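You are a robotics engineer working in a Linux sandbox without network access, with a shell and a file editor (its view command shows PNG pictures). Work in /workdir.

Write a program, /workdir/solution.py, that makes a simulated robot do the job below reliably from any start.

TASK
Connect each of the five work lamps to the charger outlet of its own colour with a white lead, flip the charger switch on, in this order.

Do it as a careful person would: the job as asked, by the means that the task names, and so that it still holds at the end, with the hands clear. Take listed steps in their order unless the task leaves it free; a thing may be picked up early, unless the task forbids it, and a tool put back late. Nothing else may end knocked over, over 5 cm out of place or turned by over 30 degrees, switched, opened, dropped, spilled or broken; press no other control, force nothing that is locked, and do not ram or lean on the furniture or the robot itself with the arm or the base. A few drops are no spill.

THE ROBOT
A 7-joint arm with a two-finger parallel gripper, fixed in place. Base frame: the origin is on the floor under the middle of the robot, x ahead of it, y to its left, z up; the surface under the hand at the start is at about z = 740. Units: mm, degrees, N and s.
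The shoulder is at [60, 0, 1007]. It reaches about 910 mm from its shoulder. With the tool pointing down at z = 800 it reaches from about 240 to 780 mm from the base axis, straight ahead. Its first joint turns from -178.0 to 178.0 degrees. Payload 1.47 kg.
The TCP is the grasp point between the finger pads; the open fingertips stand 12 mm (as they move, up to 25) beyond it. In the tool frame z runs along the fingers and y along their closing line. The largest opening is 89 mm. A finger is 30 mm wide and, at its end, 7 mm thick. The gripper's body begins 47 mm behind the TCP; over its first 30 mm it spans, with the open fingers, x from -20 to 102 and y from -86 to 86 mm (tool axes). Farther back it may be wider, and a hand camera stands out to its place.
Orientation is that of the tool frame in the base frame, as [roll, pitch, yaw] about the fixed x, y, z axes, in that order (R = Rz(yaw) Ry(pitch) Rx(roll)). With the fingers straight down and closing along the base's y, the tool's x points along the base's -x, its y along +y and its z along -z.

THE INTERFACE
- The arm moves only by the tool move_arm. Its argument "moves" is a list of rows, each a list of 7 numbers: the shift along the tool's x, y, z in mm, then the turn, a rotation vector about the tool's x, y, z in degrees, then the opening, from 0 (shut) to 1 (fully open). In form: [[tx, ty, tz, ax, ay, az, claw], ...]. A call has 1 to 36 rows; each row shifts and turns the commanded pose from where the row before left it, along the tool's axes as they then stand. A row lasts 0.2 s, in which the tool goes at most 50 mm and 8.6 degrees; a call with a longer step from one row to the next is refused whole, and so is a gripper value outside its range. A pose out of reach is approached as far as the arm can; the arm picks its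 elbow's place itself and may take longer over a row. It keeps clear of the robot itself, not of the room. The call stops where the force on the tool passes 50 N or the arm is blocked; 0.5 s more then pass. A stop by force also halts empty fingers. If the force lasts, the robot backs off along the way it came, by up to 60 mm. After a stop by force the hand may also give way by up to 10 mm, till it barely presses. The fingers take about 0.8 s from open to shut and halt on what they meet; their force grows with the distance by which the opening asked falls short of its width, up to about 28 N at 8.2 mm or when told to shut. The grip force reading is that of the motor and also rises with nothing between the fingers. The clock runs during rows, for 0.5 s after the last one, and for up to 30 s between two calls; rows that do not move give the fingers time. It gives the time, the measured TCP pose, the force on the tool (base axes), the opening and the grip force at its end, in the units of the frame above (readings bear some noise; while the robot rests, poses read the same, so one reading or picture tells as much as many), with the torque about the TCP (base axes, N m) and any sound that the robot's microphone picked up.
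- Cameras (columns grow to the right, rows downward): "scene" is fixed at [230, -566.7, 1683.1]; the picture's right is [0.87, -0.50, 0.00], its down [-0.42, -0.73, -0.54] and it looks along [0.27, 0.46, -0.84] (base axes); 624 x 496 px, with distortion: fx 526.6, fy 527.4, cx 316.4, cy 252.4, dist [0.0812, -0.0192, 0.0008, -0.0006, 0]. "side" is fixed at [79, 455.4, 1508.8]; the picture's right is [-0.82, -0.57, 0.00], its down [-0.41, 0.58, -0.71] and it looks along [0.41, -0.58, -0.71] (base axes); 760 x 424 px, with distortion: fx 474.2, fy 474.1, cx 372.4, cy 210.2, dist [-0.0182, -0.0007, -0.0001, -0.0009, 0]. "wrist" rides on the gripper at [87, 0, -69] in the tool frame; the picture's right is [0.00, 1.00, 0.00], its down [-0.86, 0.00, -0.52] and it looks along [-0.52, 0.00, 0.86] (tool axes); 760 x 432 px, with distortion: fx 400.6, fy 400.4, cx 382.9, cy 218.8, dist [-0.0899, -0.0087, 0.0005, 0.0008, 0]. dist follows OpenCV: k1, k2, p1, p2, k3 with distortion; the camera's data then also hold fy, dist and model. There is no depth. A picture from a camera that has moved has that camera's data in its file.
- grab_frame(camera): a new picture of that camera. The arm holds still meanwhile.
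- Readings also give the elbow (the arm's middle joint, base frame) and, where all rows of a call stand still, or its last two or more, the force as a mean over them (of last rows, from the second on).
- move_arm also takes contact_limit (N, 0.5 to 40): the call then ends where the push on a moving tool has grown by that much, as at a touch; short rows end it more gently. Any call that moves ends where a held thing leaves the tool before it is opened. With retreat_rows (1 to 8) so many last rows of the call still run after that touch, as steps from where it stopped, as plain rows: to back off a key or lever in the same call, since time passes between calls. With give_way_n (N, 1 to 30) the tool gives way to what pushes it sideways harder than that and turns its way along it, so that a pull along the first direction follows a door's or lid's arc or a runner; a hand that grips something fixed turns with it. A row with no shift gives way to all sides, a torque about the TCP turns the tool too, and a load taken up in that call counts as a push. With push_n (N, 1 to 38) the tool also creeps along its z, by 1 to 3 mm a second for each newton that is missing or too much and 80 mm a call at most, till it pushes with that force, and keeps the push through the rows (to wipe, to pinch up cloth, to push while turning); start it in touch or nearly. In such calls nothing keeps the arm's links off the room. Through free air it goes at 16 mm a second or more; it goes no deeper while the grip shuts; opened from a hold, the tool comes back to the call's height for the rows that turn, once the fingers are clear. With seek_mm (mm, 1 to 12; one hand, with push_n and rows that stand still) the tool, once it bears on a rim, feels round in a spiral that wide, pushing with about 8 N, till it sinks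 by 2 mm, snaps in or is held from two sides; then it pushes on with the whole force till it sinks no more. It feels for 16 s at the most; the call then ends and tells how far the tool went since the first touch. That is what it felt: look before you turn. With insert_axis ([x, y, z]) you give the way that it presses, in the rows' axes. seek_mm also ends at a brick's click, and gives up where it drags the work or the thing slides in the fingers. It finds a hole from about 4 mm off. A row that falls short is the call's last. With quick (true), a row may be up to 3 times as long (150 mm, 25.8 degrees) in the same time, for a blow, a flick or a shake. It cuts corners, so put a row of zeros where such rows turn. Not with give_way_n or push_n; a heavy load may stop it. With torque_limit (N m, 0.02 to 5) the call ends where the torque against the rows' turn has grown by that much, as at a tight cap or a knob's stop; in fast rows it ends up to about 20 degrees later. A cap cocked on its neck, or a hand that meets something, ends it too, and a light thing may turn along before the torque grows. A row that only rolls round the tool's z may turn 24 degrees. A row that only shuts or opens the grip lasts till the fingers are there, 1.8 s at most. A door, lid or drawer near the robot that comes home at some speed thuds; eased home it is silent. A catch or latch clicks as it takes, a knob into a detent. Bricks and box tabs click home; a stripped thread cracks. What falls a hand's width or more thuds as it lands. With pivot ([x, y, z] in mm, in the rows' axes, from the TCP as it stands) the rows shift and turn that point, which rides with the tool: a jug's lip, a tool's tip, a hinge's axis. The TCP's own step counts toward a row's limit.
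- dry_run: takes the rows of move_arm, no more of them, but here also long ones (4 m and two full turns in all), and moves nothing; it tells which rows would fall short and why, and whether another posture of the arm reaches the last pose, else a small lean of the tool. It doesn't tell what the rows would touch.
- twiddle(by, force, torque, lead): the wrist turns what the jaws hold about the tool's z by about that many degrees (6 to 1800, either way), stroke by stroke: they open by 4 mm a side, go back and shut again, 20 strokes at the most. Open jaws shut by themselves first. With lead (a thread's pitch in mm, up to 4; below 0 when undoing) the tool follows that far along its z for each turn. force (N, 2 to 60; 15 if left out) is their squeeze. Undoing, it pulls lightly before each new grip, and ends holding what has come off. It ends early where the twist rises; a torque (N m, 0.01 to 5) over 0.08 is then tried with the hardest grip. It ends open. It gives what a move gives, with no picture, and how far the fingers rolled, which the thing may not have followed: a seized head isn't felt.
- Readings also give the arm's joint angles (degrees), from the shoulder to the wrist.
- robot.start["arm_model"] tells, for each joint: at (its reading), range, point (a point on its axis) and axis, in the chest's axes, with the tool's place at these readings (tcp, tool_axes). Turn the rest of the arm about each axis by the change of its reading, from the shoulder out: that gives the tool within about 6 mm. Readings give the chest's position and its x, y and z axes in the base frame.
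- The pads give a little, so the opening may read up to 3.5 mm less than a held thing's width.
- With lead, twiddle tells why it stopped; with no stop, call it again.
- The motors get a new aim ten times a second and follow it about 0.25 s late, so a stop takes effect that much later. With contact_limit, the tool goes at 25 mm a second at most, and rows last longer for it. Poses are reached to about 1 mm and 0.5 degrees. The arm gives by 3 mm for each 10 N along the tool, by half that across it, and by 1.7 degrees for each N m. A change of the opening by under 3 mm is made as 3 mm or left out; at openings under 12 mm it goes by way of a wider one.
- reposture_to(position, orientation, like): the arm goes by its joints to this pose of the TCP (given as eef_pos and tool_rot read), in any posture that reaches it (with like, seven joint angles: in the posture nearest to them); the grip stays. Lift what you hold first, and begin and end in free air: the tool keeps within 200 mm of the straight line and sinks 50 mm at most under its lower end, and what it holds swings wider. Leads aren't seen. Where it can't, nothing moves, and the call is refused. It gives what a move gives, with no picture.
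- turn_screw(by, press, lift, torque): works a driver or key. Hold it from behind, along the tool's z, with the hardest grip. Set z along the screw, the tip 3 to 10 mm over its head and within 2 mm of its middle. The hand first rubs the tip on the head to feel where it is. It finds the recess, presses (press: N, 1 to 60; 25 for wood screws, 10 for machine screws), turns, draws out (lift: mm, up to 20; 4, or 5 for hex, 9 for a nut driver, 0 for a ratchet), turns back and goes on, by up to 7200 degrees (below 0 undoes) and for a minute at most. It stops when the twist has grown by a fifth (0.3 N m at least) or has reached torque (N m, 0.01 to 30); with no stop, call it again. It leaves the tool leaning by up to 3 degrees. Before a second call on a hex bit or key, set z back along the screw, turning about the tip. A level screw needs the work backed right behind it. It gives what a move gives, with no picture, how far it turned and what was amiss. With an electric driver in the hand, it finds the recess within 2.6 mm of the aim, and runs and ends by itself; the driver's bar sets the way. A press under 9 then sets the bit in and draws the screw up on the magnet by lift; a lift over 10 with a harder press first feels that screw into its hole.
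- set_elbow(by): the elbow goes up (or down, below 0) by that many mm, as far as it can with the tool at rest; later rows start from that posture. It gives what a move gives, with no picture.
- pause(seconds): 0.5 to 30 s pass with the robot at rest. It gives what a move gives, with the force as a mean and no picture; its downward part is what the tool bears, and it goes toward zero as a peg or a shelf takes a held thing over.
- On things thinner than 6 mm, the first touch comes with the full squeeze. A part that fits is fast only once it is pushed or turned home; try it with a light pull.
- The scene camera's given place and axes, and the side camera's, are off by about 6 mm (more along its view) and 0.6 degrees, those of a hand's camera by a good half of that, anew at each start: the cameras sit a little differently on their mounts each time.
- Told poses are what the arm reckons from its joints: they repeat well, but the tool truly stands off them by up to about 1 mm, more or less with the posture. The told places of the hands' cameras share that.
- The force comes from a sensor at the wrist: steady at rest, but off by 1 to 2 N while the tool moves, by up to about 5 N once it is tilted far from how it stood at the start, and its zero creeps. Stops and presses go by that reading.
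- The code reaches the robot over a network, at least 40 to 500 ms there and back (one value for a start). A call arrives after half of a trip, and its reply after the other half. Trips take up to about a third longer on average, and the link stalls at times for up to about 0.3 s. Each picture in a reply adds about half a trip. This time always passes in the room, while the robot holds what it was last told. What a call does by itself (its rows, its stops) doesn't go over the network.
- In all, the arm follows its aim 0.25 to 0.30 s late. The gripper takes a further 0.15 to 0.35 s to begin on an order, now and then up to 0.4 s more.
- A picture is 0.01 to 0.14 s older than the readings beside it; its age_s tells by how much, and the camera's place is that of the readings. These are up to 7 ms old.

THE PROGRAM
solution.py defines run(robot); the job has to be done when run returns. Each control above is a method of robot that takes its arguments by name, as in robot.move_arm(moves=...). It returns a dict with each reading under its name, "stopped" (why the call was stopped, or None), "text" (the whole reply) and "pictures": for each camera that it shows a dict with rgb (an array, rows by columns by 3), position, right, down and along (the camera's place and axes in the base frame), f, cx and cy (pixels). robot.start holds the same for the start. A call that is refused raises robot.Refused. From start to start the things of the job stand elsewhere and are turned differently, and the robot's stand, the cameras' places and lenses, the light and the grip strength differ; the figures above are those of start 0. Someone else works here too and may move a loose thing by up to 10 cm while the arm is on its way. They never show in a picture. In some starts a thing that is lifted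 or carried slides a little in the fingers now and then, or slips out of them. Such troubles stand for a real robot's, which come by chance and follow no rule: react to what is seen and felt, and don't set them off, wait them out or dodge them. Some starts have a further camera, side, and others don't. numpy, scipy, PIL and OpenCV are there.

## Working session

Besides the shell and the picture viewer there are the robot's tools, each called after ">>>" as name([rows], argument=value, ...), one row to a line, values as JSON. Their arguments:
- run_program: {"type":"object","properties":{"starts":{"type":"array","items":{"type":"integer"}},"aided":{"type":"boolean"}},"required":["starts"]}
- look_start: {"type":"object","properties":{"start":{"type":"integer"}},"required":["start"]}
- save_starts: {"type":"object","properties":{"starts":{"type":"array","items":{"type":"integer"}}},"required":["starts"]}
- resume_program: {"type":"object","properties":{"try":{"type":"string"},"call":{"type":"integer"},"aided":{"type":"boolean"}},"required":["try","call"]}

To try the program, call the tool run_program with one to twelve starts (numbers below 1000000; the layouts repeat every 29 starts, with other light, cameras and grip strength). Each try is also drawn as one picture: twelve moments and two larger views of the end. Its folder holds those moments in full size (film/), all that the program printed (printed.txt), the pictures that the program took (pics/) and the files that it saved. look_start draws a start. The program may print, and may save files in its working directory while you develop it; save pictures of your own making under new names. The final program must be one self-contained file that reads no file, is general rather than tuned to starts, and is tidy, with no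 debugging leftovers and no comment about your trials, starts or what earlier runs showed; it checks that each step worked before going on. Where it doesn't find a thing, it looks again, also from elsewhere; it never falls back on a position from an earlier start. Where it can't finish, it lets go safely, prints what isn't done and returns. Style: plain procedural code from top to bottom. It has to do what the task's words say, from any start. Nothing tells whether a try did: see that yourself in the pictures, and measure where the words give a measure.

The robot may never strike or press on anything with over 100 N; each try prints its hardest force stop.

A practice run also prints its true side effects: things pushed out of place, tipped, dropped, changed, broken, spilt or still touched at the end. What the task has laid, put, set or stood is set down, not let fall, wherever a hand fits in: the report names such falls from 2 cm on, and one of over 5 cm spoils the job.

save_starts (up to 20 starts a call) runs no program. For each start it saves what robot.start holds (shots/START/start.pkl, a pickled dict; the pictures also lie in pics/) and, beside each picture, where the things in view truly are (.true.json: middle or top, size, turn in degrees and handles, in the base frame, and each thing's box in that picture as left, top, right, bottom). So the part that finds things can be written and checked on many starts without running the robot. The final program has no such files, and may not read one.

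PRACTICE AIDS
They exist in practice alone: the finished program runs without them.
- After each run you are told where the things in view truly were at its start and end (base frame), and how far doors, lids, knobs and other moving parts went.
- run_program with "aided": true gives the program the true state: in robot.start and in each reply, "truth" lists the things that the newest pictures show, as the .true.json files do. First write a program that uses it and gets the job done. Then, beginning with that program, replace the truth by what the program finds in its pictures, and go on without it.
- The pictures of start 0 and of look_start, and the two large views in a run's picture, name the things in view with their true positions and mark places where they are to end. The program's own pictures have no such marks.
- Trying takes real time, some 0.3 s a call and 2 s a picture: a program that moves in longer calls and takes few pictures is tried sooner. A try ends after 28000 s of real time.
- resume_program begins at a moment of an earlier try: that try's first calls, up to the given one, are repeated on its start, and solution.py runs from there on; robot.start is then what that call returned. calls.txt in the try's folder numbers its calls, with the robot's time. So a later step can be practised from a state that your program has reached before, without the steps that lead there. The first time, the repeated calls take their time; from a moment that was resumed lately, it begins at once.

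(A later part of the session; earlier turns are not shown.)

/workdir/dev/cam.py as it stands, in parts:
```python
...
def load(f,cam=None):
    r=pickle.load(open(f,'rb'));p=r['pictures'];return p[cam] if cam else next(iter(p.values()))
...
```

>>> run_program(starts=[0,1,3,4,5,6,13,18,19,23,25,26], aided=true)

```text
start 0: the program ran to its end; ended at 34 s after 25 calls; force stops 0; side effects: none; picture: runs/009_start0/film.png
truly, at the start (base frame, mm): charging lead middle [438.0, 249.0, 742.0]; charging plug middle [464.0, 123.0, 746.0], turned -84.0 degrees; charging plug middle [505.0, 139.0, 746.0], turned -56.0 degrees; charging lead middle [640.0, 249.0, 742.0]; charging plug middle [589.0, 141.0, 746.0], turned 12.0 degrees; charging plug middle [627.0, 118.0, 746.0], turned 74.0 degrees; charging lead middle [543.0, -87.0, 742.0]; charging plug middle [580.0, 36.0, 746.0], turned -108.0 degrees; charging plug middle [619.0, 16.0, 746.0], turned -127.0 degrees; charging lead middle [555.0, -328.0, 742.0]; charging plug middle [573.0, -232.0, 746.0], turned -163.0 degrees; charging plug middle [615.0, -217.0, 746.0], turned 57.0 degrees; charging lead middle [567.0, -473.0, 742.0]; charging plug middle [561.0, -344.0, 746.0], turned -172.0 degrees; charging plug middle [605.0, -350.0, 746.0], turned -107.0 degrees; charger switch middle [739.0, -176.0, 818.0], slid to 0.0 (shut 0.0, open 14.0)
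truly, at the end (base frame, mm): charging lead middle [438.0, 249.0, 742.0]; charging plug middle [464.0, 123.0, 746.0], turned -84.0 degrees; charging plug middle [505.0, 139.0, 746.0], turned -56.0 degrees; charging lead middle [640.0, 249.0, 742.0]; charging plug middle [589.0, 141.0, 746.0], turned 12.0 degrees; charging plug middle [627.0, 118.0, 746.0], turned 74.0 degrees; charging lead middle [543.0, -87.0, 742.0]; charging plug middle [580.0, 36.0, 746.0], turned -108.0 degrees; charging plug middle [619.0, 16.0, 746.0], turned -127.0 degrees; charging lead middle [555.0, -328.0, 742.0]; charging plug middle [573.0, -232.0, 746.0], turned -163.0 degrees; charging plug middle [615.0, -217.0, 746.0], turned 57.0 degrees; charging lead middle [567.0, -473.0, 742.0]; charging plug middle [561.0, -344.0, 746.0], turned -172.0 degrees; charging plug middle [605.0, -350.0, 746.0], turned -107.0 degrees; charger switch middle [739.0, -176.0, 818.0], slid to 0.0 (shut 0.0, open 14.0)
truly, parts that move: charger switch slides from 0 (shut) to 14 (open) mm: 0 at the start, 0 to 0 on the way, 0 at the end

start 1: the program ran to its end; ended at 30 s after 25 calls; force stops 0; side effects: none; picture: runs/009_start1/film.png
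truly, at the start (base frame, mm): charging lead middle [443.0, 188.0, 742.0]; charging plug middle [423.0, 61.0, 746.0], turned -104.0 degrees; charging plug middle [467.0, 62.0, 746.0], turned -76.0 degrees; charging lead middle [607.0, 197.0, 742.0]; charging plug middle [538.0, 96.0, 746.0], turned -71.0 degrees; charging plug middle [573.0, 69.0, 746.0], turned 63.0 degrees; charging lead middle [460.0, -87.0, 742.0]; charging plug middle [507.0, 33.0, 746.0], turned -112.0 degrees; charging plug middle [545.0, 10.0, 746.0], turned -131.0 degrees; charging lead middle [519.0, -310.0, 742.0]; charging plug middle [579.0, -196.0, 746.0], turned -111.0 degrees; charging plug middle [614.0, -223.0, 746.0], turned -151.0 degrees; charging lead middle [624.0, -418.0, 742.0]; charging plug middle [572.0, -309.0, 746.0], turned 120.0 degrees; charging plug middle [610.0, -287.0, 746.0], turned 109.0 degrees; charger switch middle [739.0, -176.0, 818.0], slid to 0.0 (shut 0.0, open 14.0)
truly, at the end (base frame, mm): charging lead middle [443.0, 188.0, 742.0]; charging plug middle [423.0, 61.0, 746.0], turned -104.0 degrees; charging plug middle [467.0, 62.0, 746.0], turned -76.0 degrees; charging lead middle [607.0, 197.0, 742.0]; charging plug middle [538.0, 96.0, 746.0], turned -71.0 degrees; charging plug middle [573.0, 69.0, 746.0], turned 63.0 degrees; charging lead middle [460.0, -87.0, 742.0]; charging plug middle [507.0, 33.0, 746.0], turned -112.0 degrees; charging plug middle [545.0, 10.0, 746.0], turned -131.0 degrees; charging lead middle [519.0, -310.0, 742.0]; charging plug middle [579.0, -196.0, 746.0], turned -111.0 degrees; charging plug middle [614.0, -223.0, 746.0], turned -151.0 degrees; charging lead middle [624.0, -418.0, 742.0]; charging plug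 middle [572.0, -309.0, 746.0], turned 120.0 degrees; charging plug middle [610.0, -287.0, 746.0], turned 109.0 degrees; charger switch middle [739.0, -176.0, 818.0], slid to 0.0 (shut 0.0, open 14.0)
truly, parts that move: charger switch slides from 0 (shut) to 14 (open) mm: 0 at the start, 0 to 0 on the way, 0 at the end

start 3: the program ran to its end; ended at 31 s after 25 calls; force stops 0; side effects: none; picture: runs/009_start3/film.png
truly, at the start (base frame, mm): charging lead middle [469.0, 167.0, 742.0]; charging plug middle [422.0, 47.0, 746.0], turned -117.0 degrees; charging plug middle [465.0, 38.0, 746.0], turned -89.0 degrees; charging lead middle [643.0, 178.0, 742.0]; charging plug middle [604.0, 63.0, 746.0], turned -41.0 degrees; charging plug middle [644.0, 46.0, 746.0], turned 79.0 degrees; charging lead middle [443.0, -199.0, 742.0]; charging plug middle [478.0, -75.0, 746.0], turned -107.0 degrees; charging plug middle [518.0, -94.0, 746.0], turned -125.0 degrees; charging lead middle [554.0, -310.0, 742.0]; charging plug middle [563.0, -196.0, 746.0], turned -168.0 degrees; charging plug middle [607.0, -189.0, 746.0], turned 92.0 degrees; charging lead middle [670.0, -428.0, 742.0]; charging plug middle [579.0, -337.0, 746.0], turned 132.0 degrees; charging plug middle [615.0, -312.0, 746.0], turned -75.0 degrees; charger switch middle [739.0, -126.0, 818.0], slid to 0.0 (shut 0.0, open 14.0)
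truly, at the end (base frame, mm): charging lead middle [469.0, 167.0, 742.0]; charging plug middle [422.0, 47.0, 746.0], turned -117.0 degrees; charging plug middle [465.0, 38.0, 746.0], turned -89.0 degrees; charging lead middle [643.0, 178.0, 742.0]; charging plug middle [604.0, 63.0, 746.0], turned -41.0 degrees; charging plug middle [644.0, 46.0, 746.0], turned 79.0 degrees; charging lead middle [443.0, -199.0, 742.0]; charging plug middle [478.0, -75.0, 746.0], turned -107.0 degrees; charging plug middle [518.0, -94.0, 746.0], turned -125.0 degrees; charging lead middle [554.0, -310.0, 742.0]; charging plug middle [563.0, -196.0, 746.0], turned -168.0 degrees; charging plug middle [607.0, -189.0, 746.0], turned 92.0 degrees; charging lead middle [670.0, -428.0, 742.0]; charging plug middle [579.0, -337.0, 746.0], turned 132.0 degrees; charging plug middle [615.0, -312.0, 746.0], turned -75.0 degrees; charger switch middle [739.0, -126.0, 818.0], slid to 0.0 (shut 0.0, open 14.0)
truly, parts that move: charger switch slides from 0 (shut) to 14 (open) mm: 0 at the start, 0 to 0 on the way, 0 at the end

start 4: the program ran to its end; ended at 35 s after 25 calls; force stops 0; side effects: none; picture: runs/009_start4/film.png
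truly, at the start (base frame, mm): charging lead middle [488.0, 291.0, 743.0]; charging plug middle [433.0, 170.0, 746.0], turned 158.0 degrees; charging plug middle [473.0, 168.0, 746.0], turned -142.0 degrees; charging lead middle [523.0, 287.0, 743.0]; charging plug middle [550.0, 161.0, 746.0], turned -3.0 degrees; charging plug middle [592.0, 177.0, 746.0], turned 24.0 degrees; charging lead middle [446.0, -107.0, 742.0]; charging plug middle [469.0, 20.0, 746.0], turned -101.0 degrees; charging plug middle [510.0, 5.0, 746.0], turned -120.0 degrees; charging lead middle [579.0, -245.0, 742.0]; charging plug middle [579.0, -142.0, 746.0], turned -172.0 degrees; charging plug middle [619.0, -124.0, 746.0], turned 156.0 degrees; charging lead middle [680.0, -368.0, 742.0]; charging plug middle [599.0, -267.0, 746.0], turned 120.0 degrees; charging plug middle [638.0, -246.0, 746.0], turned -70.0 degrees; charger switch middle [739.0, -76.0, 818.0], slid to 0.0 (shut 0.0, open 14.0)
truly, at the end (base frame, mm): charging lead middle [488.0, 291.0, 743.0]; charging plug middle [433.0, 170.0, 746.0], turned 158.0 degrees; charging plug middle [473.0, 168.0, 746.0], turned -142.0 degrees; charging lead middle [523.0, 287.0, 743.0]; charging plug middle [550.0, 161.0, 746.0], turned -3.0 degrees; charging plug middle [592.0, 177.0, 746.0], turned 24.0 degrees; charging lead middle [446.0, -107.0, 742.0]; charging plug middle [469.0, 20.0, 746.0], turned -101.0 degrees; charging plug middle [510.0, 5.0, 746.0], turned -120.0 degrees; charging lead middle [579.0, -245.0, 742.0]; charging plug middle [579.0, -142.0, 746.0], turned -172.0 degrees; charging plug middle [619.0, -124.0, 746.0], turned 156.0 degrees; charging lead middle [680.0, -368.0, 742.0]; charging plug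 middle [599.0, -267.0, 746.0], turned 120.0 degrees; charging plug middle [638.0, -246.0, 746.0], turned -70.0 degrees; charger switch middle [739.0, -76.0, 818.0], slid to 0.0 (shut 0.0, open 14.0)
truly, parts that move: charger switch slides from 0 (shut) to 14 (open) mm: 0 at the start, 0 to 0 on the way, 0 at the end

start 5: the program ran to its end; ended at 35 s after 25 calls; force stops 0; side effects: none; picture: runs/009_start5/film.png
truly, at the start (base frame, mm): charging lead middle [428.0, 249.0, 742.0]; charging plug middle [434.0, 121.0, 746.0], turned -92.0 degrees; charging plug middle [477.0, 130.0, 746.0], turned -64.0 degrees; charging lead middle [633.0, 314.0, 742.0]; charging plug middle [604.0, 189.0, 746.0], turned -108.0 degrees; charging plug middle [647.0, 186.0, 746.0], turned -81.0 degrees; charging lead middle [572.0, -112.0, 742.0]; charging plug middle [545.0, -11.0, 746.0], turned -168.0 degrees; charging plug middle [579.0, 17.0, 746.0], turned 92.0 degrees; charging lead middle [384.0, -308.0, 742.0]; charging plug middle [423.0, -185.0, 746.0], turned -109.0 degrees; charging plug middle [462.0, -206.0, 746.0], turned -127.0 degrees; charging lead middle [625.0, -315.0, 742.0]; charging plug middle [587.0, -200.0, 746.0], turned 137.0 degrees; charging plug middle [628.0, -184.0, 746.0], turned 102.0 degrees; charger switch middle [739.0, -126.0, 818.0], slid to 0.0 (shut 0.0, open 14.0)
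truly, at the end (base frame, mm): charging lead middle [428.0, 249.0, 742.0]; charging plug middle [434.0, 121.0, 746.0], turned -92.0 degrees; charging plug middle [477.0, 130.0, 746.0], turned -64.0 degrees; charging lead middle [633.0, 314.0, 742.0]; charging plug middle [604.0, 189.0, 746.0], turned -108.0 degrees; charging plug middle [647.0, 186.0, 746.0], turned -81.0 degrees; charging lead middle [572.0, -112.0, 742.0]; charging plug middle [545.0, -11.0, 746.0], turned -168.0 degrees; charging plug middle [579.0, 17.0, 746.0], turned 92.0 degrees; charging lead middle [384.0, -308.0, 742.0]; charging plug middle [423.0, -185.0, 746.0], turned -109.0 degrees; charging plug middle [462.0, -206.0, 746.0], turned -127.0 degrees; charging lead middle [625.0, -315.0, 742.0]; charging plug middle [587.0, -200.0, 746.0], turned 137.0 degrees; charging plug middle [628.0, -184.0, 746.0], turned 102.0 degrees; charger switch middle [739.0, -126.0, 818.0], slid to 0.0 (shut 0.0, open 14.0)
truly, parts that move: charger switch slides from 0 (shut) to 14 (open) mm: 0 at the start, 0 to 0 on the way, 0 at the end

start 6: the program ran to its end; ended at 34 s after 25 calls; force stops 0; side effects: none; picture: runs/009_start6/film.png
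truly, at the start (base frame, mm): charging lead middle [445.0, 106.0, 742.0]; charging plug middle [425.0, -21.0, 746.0], turned -104.0 degrees; charging plug middle [469.0, -21.0, 746.0], turned -76.0 degrees; charging lead middle [615.0, 131.0, 742.0]; charging plug middle [604.0, 9.0, 746.0], turned -55.0 degrees; charging plug middle [647.0, 3.0, 746.0], turned 92.0 degrees; charging lead middle [541.0, -225.0, 744.0]; charging plug middle [490.0, -114.0, 746.0], turned -152.0 degrees; charging plug middle [529.0, -94.0, 746.0], turned -148.0 degrees; charging lead middle [444.0, -452.0, 742.0]; charging plug middle [402.0, -330.0, 746.0], turned -66.0 degrees; charging plug middle [446.0, -323.0, 746.0], turned -98.0 degrees; charging lead middle [537.0, -335.0, 742.0]; charging plug middle [600.0, -223.0, 746.0], turned 48.0 degrees; charging plug middle [634.0, -250.0, 746.0], turned -146.0 degrees; charger switch middle [739.0, -226.0, 818.0], slid to 0.0 (shut 0.0, open 14.0)
truly, at the end (base frame, mm): charging lead middle [445.0, 106.0, 742.0]; charging plug middle [425.0, -21.0, 746.0], turned -104.0 degrees; charging plug middle [469.0, -21.0, 746.0], turned -76.0 degrees; charging lead middle [615.0, 131.0, 742.0]; charging plug middle [604.0, 9.0, 746.0], turned -55.0 degrees; charging plug middle [647.0, 3.0, 746.0], turned 92.0 degrees; charging lead middle [541.0, -225.0, 744.0]; charging plug middle [490.0, -114.0, 746.0], turned -152.0 degrees; charging plug middle [529.0, -94.0, 746.0], turned -148.0 degrees; charging lead middle [444.0, -452.0, 742.0]; charging plug middle [402.0, -330.0, 746.0], turned -66.0 degrees; charging plug middle [446.0, -323.0, 746.0], turned -98.0 degrees; charging lead middle [537.0, -335.0, 742.0]; charging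 plug middle [600.0, -223.0, 746.0], turned 48.0 degrees; charging plug middle [634.0, -250.0, 746.0], turned -146.0 degrees; charger switch middle [739.0, -226.0, 818.0], slid to 0.0 (shut 0.0, open 14.0)
truly, parts that move: charger switch slides from 0 (shut) to 14 (open) mm: 0 at the start, 0 to 0 on the way, 0 at the end

start 13: the program ran to its end; ended at 38 s after 25 calls; force stops 0; side effects: none; picture: runs/009_start13/film.png
truly, at the start (base frame, mm): charging lead middle [438.0, 55.0, 743.0]; charging plug middle [360.0, -45.0, 746.0], turned -34.0 degrees; charging plug middle [398.0, -69.0, 746.0], turned -12.0 degrees; charging lead middle [483.0, 129.0, 743.0]; charging plug middle [471.0, 2.0, 747.0], turned -86.0 degrees; charging plug middle [515.0, 5.0, 746.0], turned -72.0 degrees; charging lead middle [608.0, -162.0, 742.0]; charging plug middle [592.0, -42.0, 746.0], turned -110.0 degrees; charging plug middle [635.0, -33.0, 746.0], turned 85.0 degrees; charging lead middle [489.0, -328.0, 742.0]; charging plug middle [403.0, -232.0, 746.0], turned -49.0 degrees; charging plug middle [440.0, -209.0, 746.0], turned -68.0 degrees; charging lead middle [623.0, -495.0, 742.0]; charging plug middle [573.0, -376.0, 746.0], turned -69.0 degrees; charging plug middle [616.0, -366.0, 746.0], turned -87.0 degrees; charger switch middle [739.0, -226.0, 818.0], slid to 0.0 (shut 0.0, open 14.0)
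truly, at the end (base frame, mm): charging lead middle [438.0, 55.0, 743.0]; charging plug middle [360.0, -45.0, 746.0], turned -34.0 degrees; charging plug middle [398.0, -69.0, 746.0], turned -12.0 degrees; charging lead middle [483.0, 129.0, 743.0]; charging plug middle [471.0, 2.0, 747.0], turned -86.0 degrees; charging plug middle [515.0, 5.0, 746.0], turned -72.0 degrees; charging lead middle [608.0, -162.0, 742.0]; charging plug middle [592.0, -42.0, 746.0], turned -110.0 degrees; charging plug middle [635.0, -33.0, 746.0], turned 85.0 degrees; charging lead middle [489.0, -328.0, 742.0]; charging plug middle [403.0, -232.0, 746.0], turned -49.0 degrees; charging plug middle [440.0, -209.0, 746.0], turned -68.0 degrees; charging lead middle [623.0, -495.0, 742.0]; charging plug middle [573.0, -376.0, 746.0], turned -69.0 degrees; charging plug middle [616.0, -366.0, 746.0], turned -87.0 degrees; charger switch middle [739.0, -226.0, 818.0], slid to 0.0 (shut 0.0, open 14.0)
truly, parts that move: charger switch slides from 0 (shut) to 14 (open) mm: 0 at the start, 0 to 0 on the way, 0 at the end

start 18: the program ran to its end; ended at 33 s after 25 calls; force stops 0; side effects: none; picture: runs/009_start18/film.png
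truly, at the start (base frame, mm): charging lead middle [418.0, 148.0, 742.0]; charging plug middle [392.0, 22.0, 746.0], turned -107.0 degrees; charging plug middle [435.0, 21.0, 746.0], turned -79.0 degrees; charging lead middle [615.0, 170.0, 742.0]; charging plug middle [603.0, 42.0, 746.0], turned -101.0 degrees; charging plug middle [647.0, 45.0, 746.0], turned -73.0 degrees; charging lead middle [575.0, -211.0, 742.0]; charging plug middle [587.0, -83.0, 746.0], turned -76.0 degrees; charging plug middle [630.0, -95.0, 746.0], turned 89.0 degrees; charging lead middle [578.0, -359.0, 743.0]; charging plug middle [566.0, -232.0, 746.0], turned -95.0 degrees; charging plug middle [610.0, -234.0, 746.0], turned 164.0 degrees; charging lead middle [502.0, -445.0, 743.0]; charging plug middle [532.0, -319.0, 746.0], turned 67.0 degrees; charging plug middle [572.0, -337.0, 746.0], turned -114.0 degrees; charger switch middle [739.0, -176.0, 818.0], slid to 0.0 (shut 0.0, open 14.0)
truly, at the end (base frame, mm): charging lead middle [418.0, 148.0, 742.0]; charging plug middle [392.0, 22.0, 746.0], turned -107.0 degrees; charging plug middle [435.0, 21.0, 746.0], turned -79.0 degrees; charging lead middle [615.0, 170.0, 742.0]; charging plug middle [603.0, 42.0, 746.0], turned -101.0 degrees; charging plug middle [647.0, 45.0, 746.0], turned -73.0 degrees; charging lead middle [575.0, -211.0, 742.0]; charging plug middle [587.0, -83.0, 746.0], turned -76.0 degrees; charging plug middle [630.0, -95.0, 746.0], turned 89.0 degrees; charging lead middle [578.0, -359.0, 743.0]; charging plug middle [566.0, -232.0, 746.0], turned -95.0 degrees; charging plug middle [610.0, -234.0, 746.0], turned 164.0 degrees; charging lead middle [502.0, -445.0, 743.0]; charging plug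 middle [532.0, -319.0, 746.0], turned 67.0 degrees; charging plug middle [572.0, -337.0, 746.0], turned -114.0 degrees; charger switch middle [739.0, -176.0, 818.0], slid to 0.0 (shut 0.0, open 14.0)
truly, parts that move: charger switch slides from 0 (shut) to 14 (open) mm: 0 at the start, 0 to 0 on the way, 0 at the end

start 19: the program ran to its end; ended at 39 s after 25 calls; force stops 0; side effects: none; picture: runs/009_start19/film.png
truly, at the start (base frame, mm): charging lead middle [414.0, 114.0, 742.0]; charging plug middle [416.0, -15.0, 746.0], turned -94.0 degrees; charging plug middle [460.0, -7.0, 746.0], turned -66.0 degrees; charging lead middle [629.0, 203.0, 742.0]; charging plug middle [588.0, 89.0, 746.0], turned -30.0 degrees; charging plug middle [628.0, 71.0, 746.0], turned 78.0 degrees; charging lead middle [535.0, -221.0, 742.0]; charging plug middle [543.0, -130.0, 746.0], turned -177.0 degrees; charging plug middle [583.0, -111.0, 746.0], turned -160.0 degrees; charging lead middle [470.0, -440.0, 742.0]; charging plug middle [462.0, -312.0, 746.0], turned -76.0 degrees; charging plug middle [506.0, -317.0, 746.0], turned 84.0 degrees; charging lead middle [661.0, -453.0, 742.0]; charging plug middle [591.0, -345.0, 746.0], turned -58.0 degrees; charging plug middle [631.0, -327.0, 746.0], turned -77.0 degrees; charger switch middle [739.0, -176.0, 818.0], slid to 0.0 (shut 0.0, open 14.0)
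truly, at the end (base frame, mm): charging lead middle [414.0, 114.0, 742.0]; charging plug middle [416.0, -15.0, 746.0], turned -94.0 degrees; charging plug middle [460.0, -7.0, 746.0], turned -66.0 degrees; charging lead middle [629.0, 203.0, 742.0]; charging plug middle [588.0, 89.0, 746.0], turned -30.0 degrees; charging plug middle [628.0, 71.0, 746.0], turned 78.0 degrees; charging lead middle [535.0, -221.0, 742.0]; charging plug middle [543.0, -130.0, 746.0], turned -177.0 degrees; charging plug middle [583.0, -111.0, 746.0], turned -160.0 degrees; charging lead middle [470.0, -440.0, 742.0]; charging plug middle [462.0, -312.0, 746.0], turned -76.0 degrees; charging plug middle [506.0, -317.0, 746.0], turned 84.0 degrees; charging lead middle [661.0, -453.0, 742.0]; charging plug middle [591.0, -345.0, 746.0], turned -58.0 degrees; charging plug middle [631.0, -327.0, 746.0], turned -77.0 degrees; charger switch middle [739.0, -176.0, 818.0], slid to 0.0 (shut 0.0, open 14.0)
truly, parts that move: charger switch slides from 0 (shut) to 14 (open) mm: 0 at the start, 0 to 0 on the way, 0 at the end

start 23: the program ran to its end; ended at 39 s after 25 calls; force stops 0; side effects: none; picture: runs/009_start23/film.png
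truly, at the start (base frame, mm): charging lead middle [375.0, 126.0, 742.0]; charging plug middle [400.0, 0.0, 746.0], turned -84.0 degrees; charging plug middle [441.0, 16.0, 746.0], turned -56.0 degrees; charging lead middle [651.0, 319.0, 742.0]; charging plug middle [641.0, 191.0, 746.0], turned -99.0 degrees; charging plug middle [685.0, 195.0, 746.0], turned -72.0 degrees; charging lead middle [656.0, -45.0, 742.0]; charging plug middle [559.0, 40.0, 746.0], turned 128.0 degrees; charging plug middle [594.0, 68.0, 746.0], turned -55.0 degrees; charging lead middle [427.0, -246.0, 742.0]; charging plug middle [436.0, -118.0, 746.0], turned -95.0 degrees; charging plug middle [479.0, -128.0, 746.0], turned -114.0 degrees; charging lead middle [557.0, -402.0, 742.0]; charging plug middle [607.0, -284.0, 746.0], turned -114.0 degrees; charging plug middle [644.0, -307.0, 746.0], turned -132.0 degrees; charger switch middle [789.0, -126.0, 818.0], slid to 0.0 (shut 0.0, open 14.0)
truly, at the end (base frame, mm): charging lead middle [375.0, 126.0, 742.0]; charging plug middle [400.0, 0.0, 746.0], turned -84.0 degrees; charging plug middle [441.0, 16.0, 746.0], turned -56.0 degrees; charging lead middle [651.0, 319.0, 742.0]; charging plug middle [641.0, 191.0, 746.0], turned -99.0 degrees; charging plug middle [685.0, 195.0, 746.0], turned -72.0 degrees; charging lead middle [656.0, -45.0, 742.0]; charging plug middle [559.0, 40.0, 746.0], turned 128.0 degrees; charging plug middle [594.0, 68.0, 746.0], turned -55.0 degrees; charging lead middle [427.0, -246.0, 742.0]; charging plug middle [436.0, -118.0, 746.0], turned -95.0 degrees; charging plug middle [479.0, -128.0, 746.0], turned -114.0 degrees; charging lead middle [557.0, -402.0, 742.0]; charging plug middle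 [607.0, -284.0, 746.0], turned -114.0 degrees; charging plug middle [644.0, -307.0, 746.0], turned -132.0 degrees; charger switch middle [789.0, -126.0, 818.0], slid to 0.0 (shut 0.0, open 14.0)
truly, parts that move: charger switch slides from 0 (shut) to 14 (open) mm: 0 at the start, 0 to 0 on the way, 0 at the end

start 25: the program ran to its end; ended at 33 s after 25 calls; force stops 0; side effects: none; picture: runs/009_start25/film.png
truly, at the start (base frame, mm): charging lead middle [551.0, 44.0, 743.0]; charging plug middle [596.0, -66.0, 746.0], turned -75.0 degrees; charging plug middle [638.0, -54.0, 746.0], turned 127.0 degrees; charging lead middle [637.0, 256.0, 742.0]; charging plug middle [587.0, 147.0, 746.0], turned 19.0 degrees; charging plug middle [625.0, 125.0, 746.0], turned 74.0 degrees; charging lead middle [563.0, -88.0, 742.0]; charging plug middle [491.0, 19.0, 746.0], turned -50.0 degrees; charging plug middle [532.0, 37.0, 746.0], turned 119.0 degrees; charging lead middle [439.0, -402.0, 742.0]; charging plug middle [451.0, -273.0, 746.0], turned -97.0 degrees; charging plug middle [493.0, -285.0, 746.0], turned -115.0 degrees; charging lead middle [624.0, -386.0, 742.0]; charging plug middle [564.0, -280.0, 746.0], turned -85.0 degrees; charging plug middle [600.0, -256.0, 746.0], turned 107.0 degrees; charger switch middle [739.0, -176.0, 818.0], slid to 0.0 (shut 0.0, open 14.0)
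truly, at the end (base frame, mm): charging lead middle [551.0, 44.0, 743.0]; charging plug middle [596.0, -66.0, 746.0], turned -75.0 degrees; charging plug middle [638.0, -54.0, 746.0], turned 127.0 degrees; charging lead middle [637.0, 256.0, 742.0]; charging plug middle [587.0, 147.0, 746.0], turned 19.0 degrees; charging plug middle [625.0, 125.0, 746.0], turned 74.0 degrees; charging lead middle [563.0, -88.0, 742.0]; charging plug middle [491.0, 19.0, 746.0], turned -50.0 degrees; charging plug middle [532.0, 37.0, 746.0], turned 119.0 degrees; charging lead middle [439.0, -402.0, 742.0]; charging plug middle [451.0, -273.0, 746.0], turned -97.0 degrees; charging plug middle [493.0, -285.0, 746.0], turned -115.0 degrees; charging lead middle [624.0, -386.0, 742.0]; charging plug middle [564.0, -280.0, 746.0], turned -85.0 degrees; charging plug middle [600.0, -256.0, 746.0], turned 107.0 degrees; charger switch middle [739.0, -176.0, 818.0], slid to 0.0 (shut 0.0, open 14.0)
truly, parts that move: charger switch slides from 0 (shut) to 14 (open) mm: 0 at the start, 0 to 0 on the way, 0 at the end

start 26: the program ran to its end; ended at 32 s after 25 calls; force stops 0; side effects: none; picture: runs/009_start26/film.png
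truly, at the start (base frame, mm): charging lead middle [472.0, 195.0, 742.0]; charging plug middle [419.0, 77.0, 746.0], turned -119.0 degrees; charging plug middle [462.0, 66.0, 746.0], turned -91.0 degrees; charging lead middle [616.0, 140.0, 742.0]; charging plug middle [577.0, 17.0, 746.0], turned -113.0 degrees; charging plug middle [621.0, 11.0, 746.0], turned -85.0 degrees; charging lead middle [500.0, -213.0, 742.0]; charging plug middle [453.0, -93.0, 746.0], turned -47.0 degrees; charging plug middle [497.0, -85.0, 746.0], turned -105.0 degrees; charging lead middle [428.0, -419.0, 742.0]; charging plug middle [402.0, -293.0, 746.0], turned -80.0 degrees; charging plug middle [446.0, -292.0, 746.0], turned -98.0 degrees; charging lead middle [575.0, -403.0, 742.0]; charging plug middle [507.0, -294.0, 747.0], turned -157.0 degrees; charging plug middle [549.0, -277.0, 746.0], turned -69.0 degrees; charger switch middle [739.0, -176.0, 818.0], slid to 0.0 (shut 0.0, open 14.0)
truly, at the end (base frame, mm): charging lead middle [472.0, 195.0, 742.0]; charging plug middle [419.0, 77.0, 746.0], turned -119.0 degrees; charging plug middle [462.0, 66.0, 746.0], turned -91.0 degrees; charging lead middle [616.0, 140.0, 742.0]; charging plug middle [577.0, 17.0, 746.0], turned -113.0 degrees; charging plug middle [621.0, 11.0, 746.0], turned -85.0 degrees; charging lead middle [500.0, -213.0, 742.0]; charging plug middle [453.0, -93.0, 746.0], turned -47.0 degrees; charging plug middle [497.0, -85.0, 746.0], turned -105.0 degrees; charging lead middle [428.0, -419.0, 742.0]; charging plug middle [402.0, -293.0, 746.0], turned -80.0 degrees; charging plug middle [446.0, -292.0, 746.0], turned -98.0 degrees; charging lead middle [575.0, -403.0, 742.0]; charging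 plug middle [507.0, -294.0, 747.0], turned -157.0 degrees; charging plug middle [549.0, -277.0, 746.0], turned -69.0 degrees; charger switch middle [739.0, -176.0, 818.0], slid to 0.0 (shut 0.0, open 14.0)
truly, parts that move: charger switch slides from 0 (shut) to 14 (open) mm: 0 at the start, 0 to 0 on the way, 0 at the end
```

```bash
cd /workdir; ls runs | tr '\n' ' '
```

```text
003_start0 004_start0 005_start0 006_start0 007_start19 008_start19 009_start0 009_start1 009_start13 009_start18 009_start19 009_start23 009_start25 009_start26 009_start3 009_start4 009_start5 009_start6 
```

```bash
cd /workdir
cd runs; python3 - <<'E'
import pickle,cv2,numpy as np
ims=[]
for s,n in [(1,'v1'),(5,'v2'),(18,'v2'),(23,'r1'),(19,'r2'),(26,'r1'),(13,'k1'),(6,'k3'),(4,'k0')]:
    ims.append(cv2.resize(pickle.load(open(f'009_start{s}/{n}.pkl','rb'))['pictures']['wrist']['rgb'][:,:,::-1],None,fx=.7,fy=.7,interpolation=cv2.INTER_AREA))
cv2.imwrite('../view/s.jpg',np.vstack([np.hstack(ims[i:i+3]) for i in (0,3,6)]))
E
```

```text
(no output)
```

View /workdir/view/s.jpg

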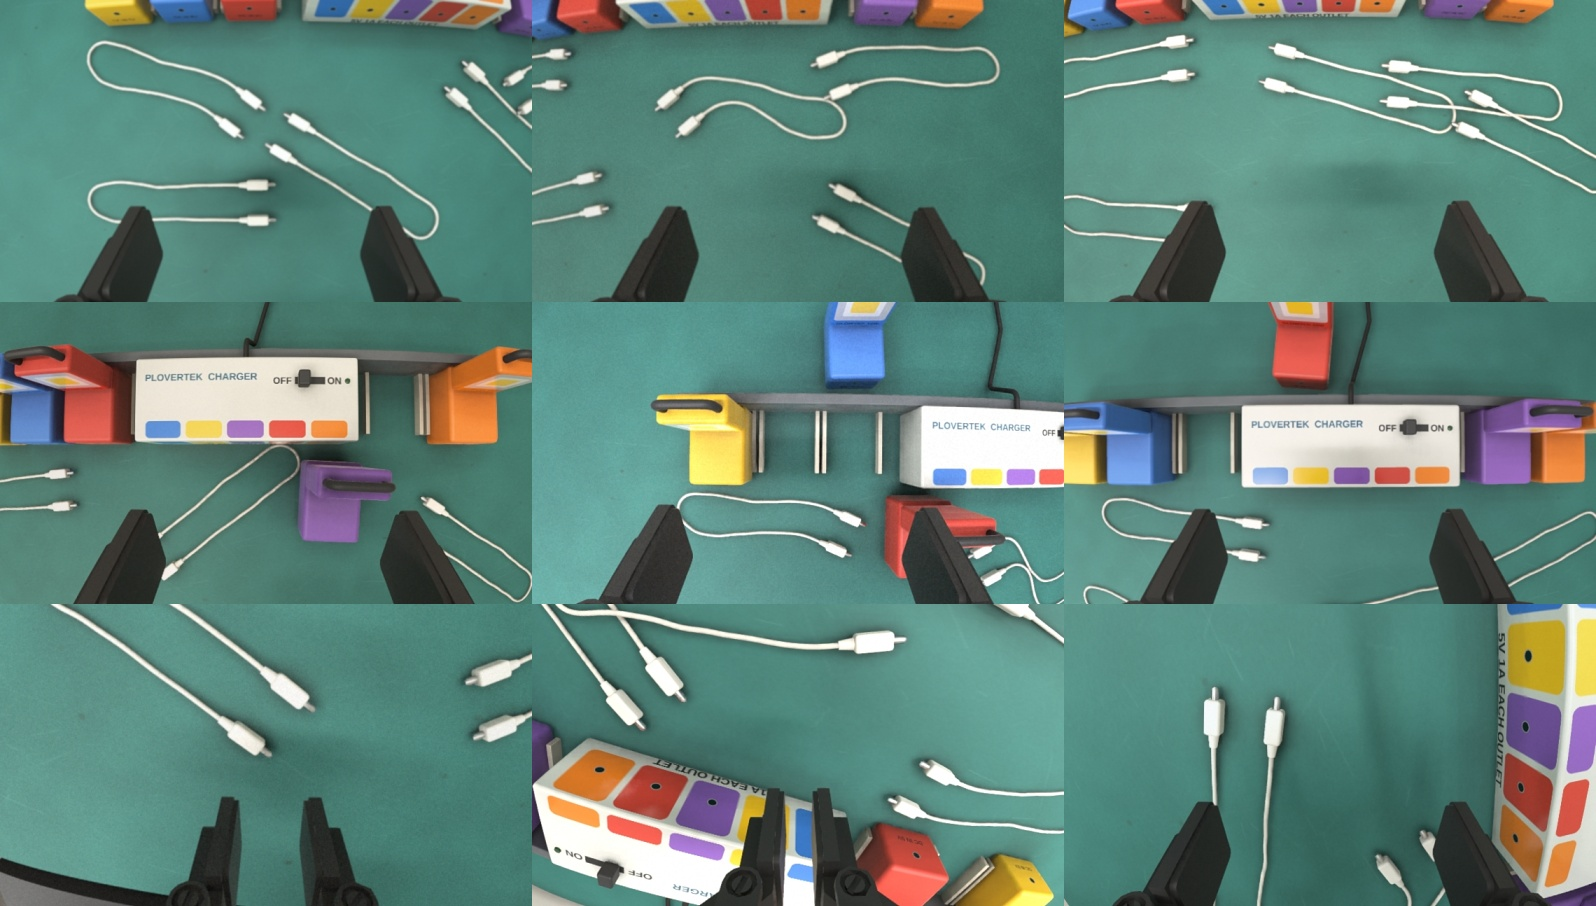

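```bash
cd /workdir/dev; cat > t1.py <<'E'
from cam import *
import sys
def white(c):
    rgb=cv2.GaussianBlur(c['rgb'].astype(np.float32),(0,0),0.6)
    r,g,b=rgb[...,0],rgb[...,1]+1,rgb[...,2]
    mat=(r<0.72*g)&(b<1.12*g)&(b>0.7*g)&(g>45)
    t=np.median((r/g)[mat])
    sm=lambda a:cv2.resize(cv2.GaussianBlur(cv2.resize(a,None,fx=.125,fy=.125,interpolation=cv2.INTER_AREA),(0,0),4),a.shape[::-1])
    m=mat.astype(np.float32)
    lv=(sm(g*m)+1e-3*np.median(g[mat]))/(sm(m)+1e-3)
    return (r-t*g)/((1-t)*1.35*lv),t,np.median(g[mat]),np.median((b/g)[mat])
ims=[]
for s in (0,1,3,4,5,6,13,18,19,23,25,26):
    c=load(f'../runs/009_start{s}/v2.pkl');w,t,g,bb=white(c)
    px=c['rgb'][100:300][w[100:300]>1]
    print(s,'%.2f %.2f %.0f'%(t,bb,g),np.median(px,0),'%.2f'%np.percentile(w[100:300],99.5),'noise %.3f'%w[380:,300:450].std(),c['rgb'][400,180])
    if s in(1,5,18,26):
        ims.append(np.hstack([c['rgb'][20:220,380:700,::-1],cv2.cvtColor(np.uint8(np.clip(w[20:220,380:700],0,1)*255),8)]))
cv2.imwrite('../view/s.jpg',cv2.resize(np.hstack([np.vstack(ims[:2]),np.vstack(ims[2:])]),None,fx=1.4,fy=1.4,interpolation=cv2.INTER_CUBIC))
E
python3 t1.py
```

```text
0 0.60 0.90 127 [237. 235. 222.] 1.55 noise 0.019 [45 46 41]
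1 0.59 0.91 132 [233. 238. 228.] 1.37 noise 0.016 [35 40 36]
3 0.60 0.93 146 [255. 255. 252.] 1.37 noise 0.019 [44 48 43]
4 0.58 0.92 127 [243. 248. 240.] 1.37 noise 0.019 [34 38 35]
5 0.59 0.90 124 [223. 222. 209.] 1.44 noise 0.022 [31 36 31]
6 0.60 0.92 136 [251. 251. 240.] 1.44 noise 0.019 [40 43 40]
13 0.59 0.91 122 [215. 217. 208.] 1.38 noise 0.026 [37 41 37]
18 0.62 0.90 147 [255. 255. 245.] 1.34 noise 0.019 [43 44 39]
19 0.60 0.95 151 [254. 251. 248.] 2.47 noise 0.022 [44 52 48]
23 0.60 0.89 118 [218. 213. 198.] 1.52 noise 0.018 [31 34 29]
25 0.59 0.91 143 [254. 254. 246.] 1.40 noise 0.019 [42 47 42]
26 0.59 0.92 119 [214. 212. 202.] 1.54 noise 0.020 [35 37 34]
```

View /workdir/view/s.jpg

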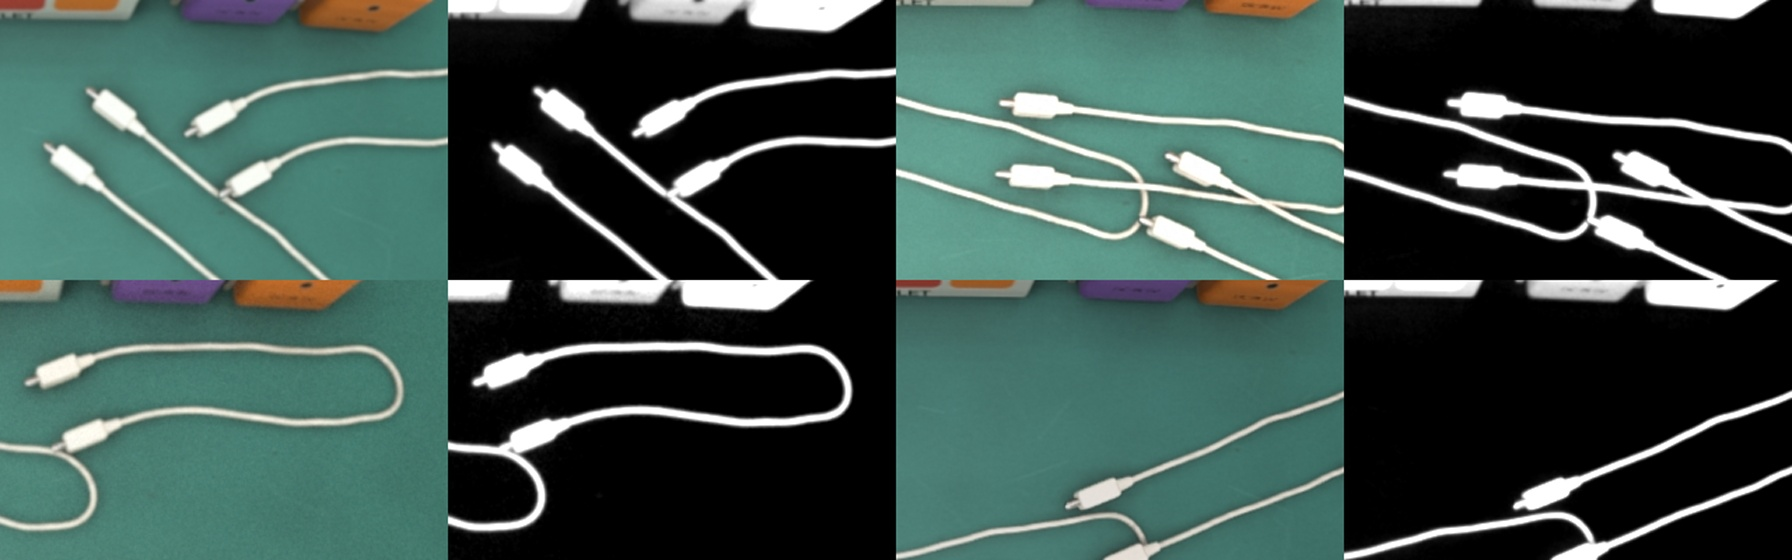

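```bash
cd /workdir/dev; cat > t2.py <<'E'
from cam import *
import glob
from scipy.signal import find_peaks
from scipy.ndimage import gaussian_filter1d as gf
fs=[f'../shots/{s}/start.pkl' for s in list(range(29))+[35,64]]+glob.glob('../runs/009_*/r1.pkl')
H=[]
for f in fs:
    c=load(f,'wrist');h=cv2.cvtColor(cv2.GaussianBlur(c['rgb'],(0,0),1).astype(np.float32)/255,cv2.COLOR_RGB2HSV)
    m=(h[...,1]>0.33)&(h[...,2]>0.25)
    hh=(h[...,0][m]+30)%360-30;H.append(np.c_[hh,h[...,1][m],h[...,2][m]])
    hist=gf(np.histogram(hh,360,(-30,330))[0].astype(float),1.5)
    if len(H)%4==0: print(f[-22:],find_peaks(hist,height=40,prominence=30)[0]-30)
H=np.vstack(H)
for lo,hi in((-30,14),(14,36),(36,70),(130,190),(190,245),(245,320)):
    q=H[(H[:,0]>lo)&(H[:,0]<hi)];print(lo,hi,np.percentile(q[:,0],[2,10,50,90,98]),np.percentile(q[:,1]*100,[2,10,50,90]),np.percentile(q[:,2]*100,[2,10,50,90]))
E
python3 t2.py
```

```text
../shots/3/start.pkl [  5  26  33  46  58 169 214 265 273]
../shots/7/start.pkl [  5  27  38  49 169 215 267]
../shots/11/start.pkl [  6  26  36  46 164 211 274]
../shots/15/start.pkl [  5  25  34  46 165 204 214 269 275]
../shots/19/start.pkl [  4  26  34  45  59 172 269]
../shots/23/start.pkl [  6  25  34  44 163 215 277]
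../shots/27/start.pkl [  5  26  46 165 205 215 267 274]
uns/009_start23/r1.pkl [  5  25  47 163 217 278]
runs/009_start3/r1.pkl [  4  24  43  52 169 217 271]
uns/009_start19/r1.pkl [  3  23  30  44  59 173 213 217 269]
-30 14 [ 1.2  4.1  5.5  8.2 11.5] [37.1 48.1 62.1 71.1] [28.2 38.4 72.5 95.3]
14 36 [20.  23.4 26.8 34.5 35.8] [36.8 43.7 69.5 79.4] [33.7 46.3 71.  96.5]
36 70 [36.4 38.1 45.9 52.2 60. ] [34.2 39.2 63.6 81.3] [29.  42.  74.5 99.2]
130 190 [159.6 163.6 167.7 171.6 175.9] [34.9 37.5 42.2 45.9] [34.9 42.  50.6 59.2]
190 245 [195.2 209.5 216.1 219.4 226.3] [34.3 40.1 54.2 65.6] [29.8 41.2 71.4 92.9]
245 320 [257.3 266.1 271.8 277.7 281.8] [34.2 37.4 42.8 45.9] [29.8 39.6 61.2 77.3]
```

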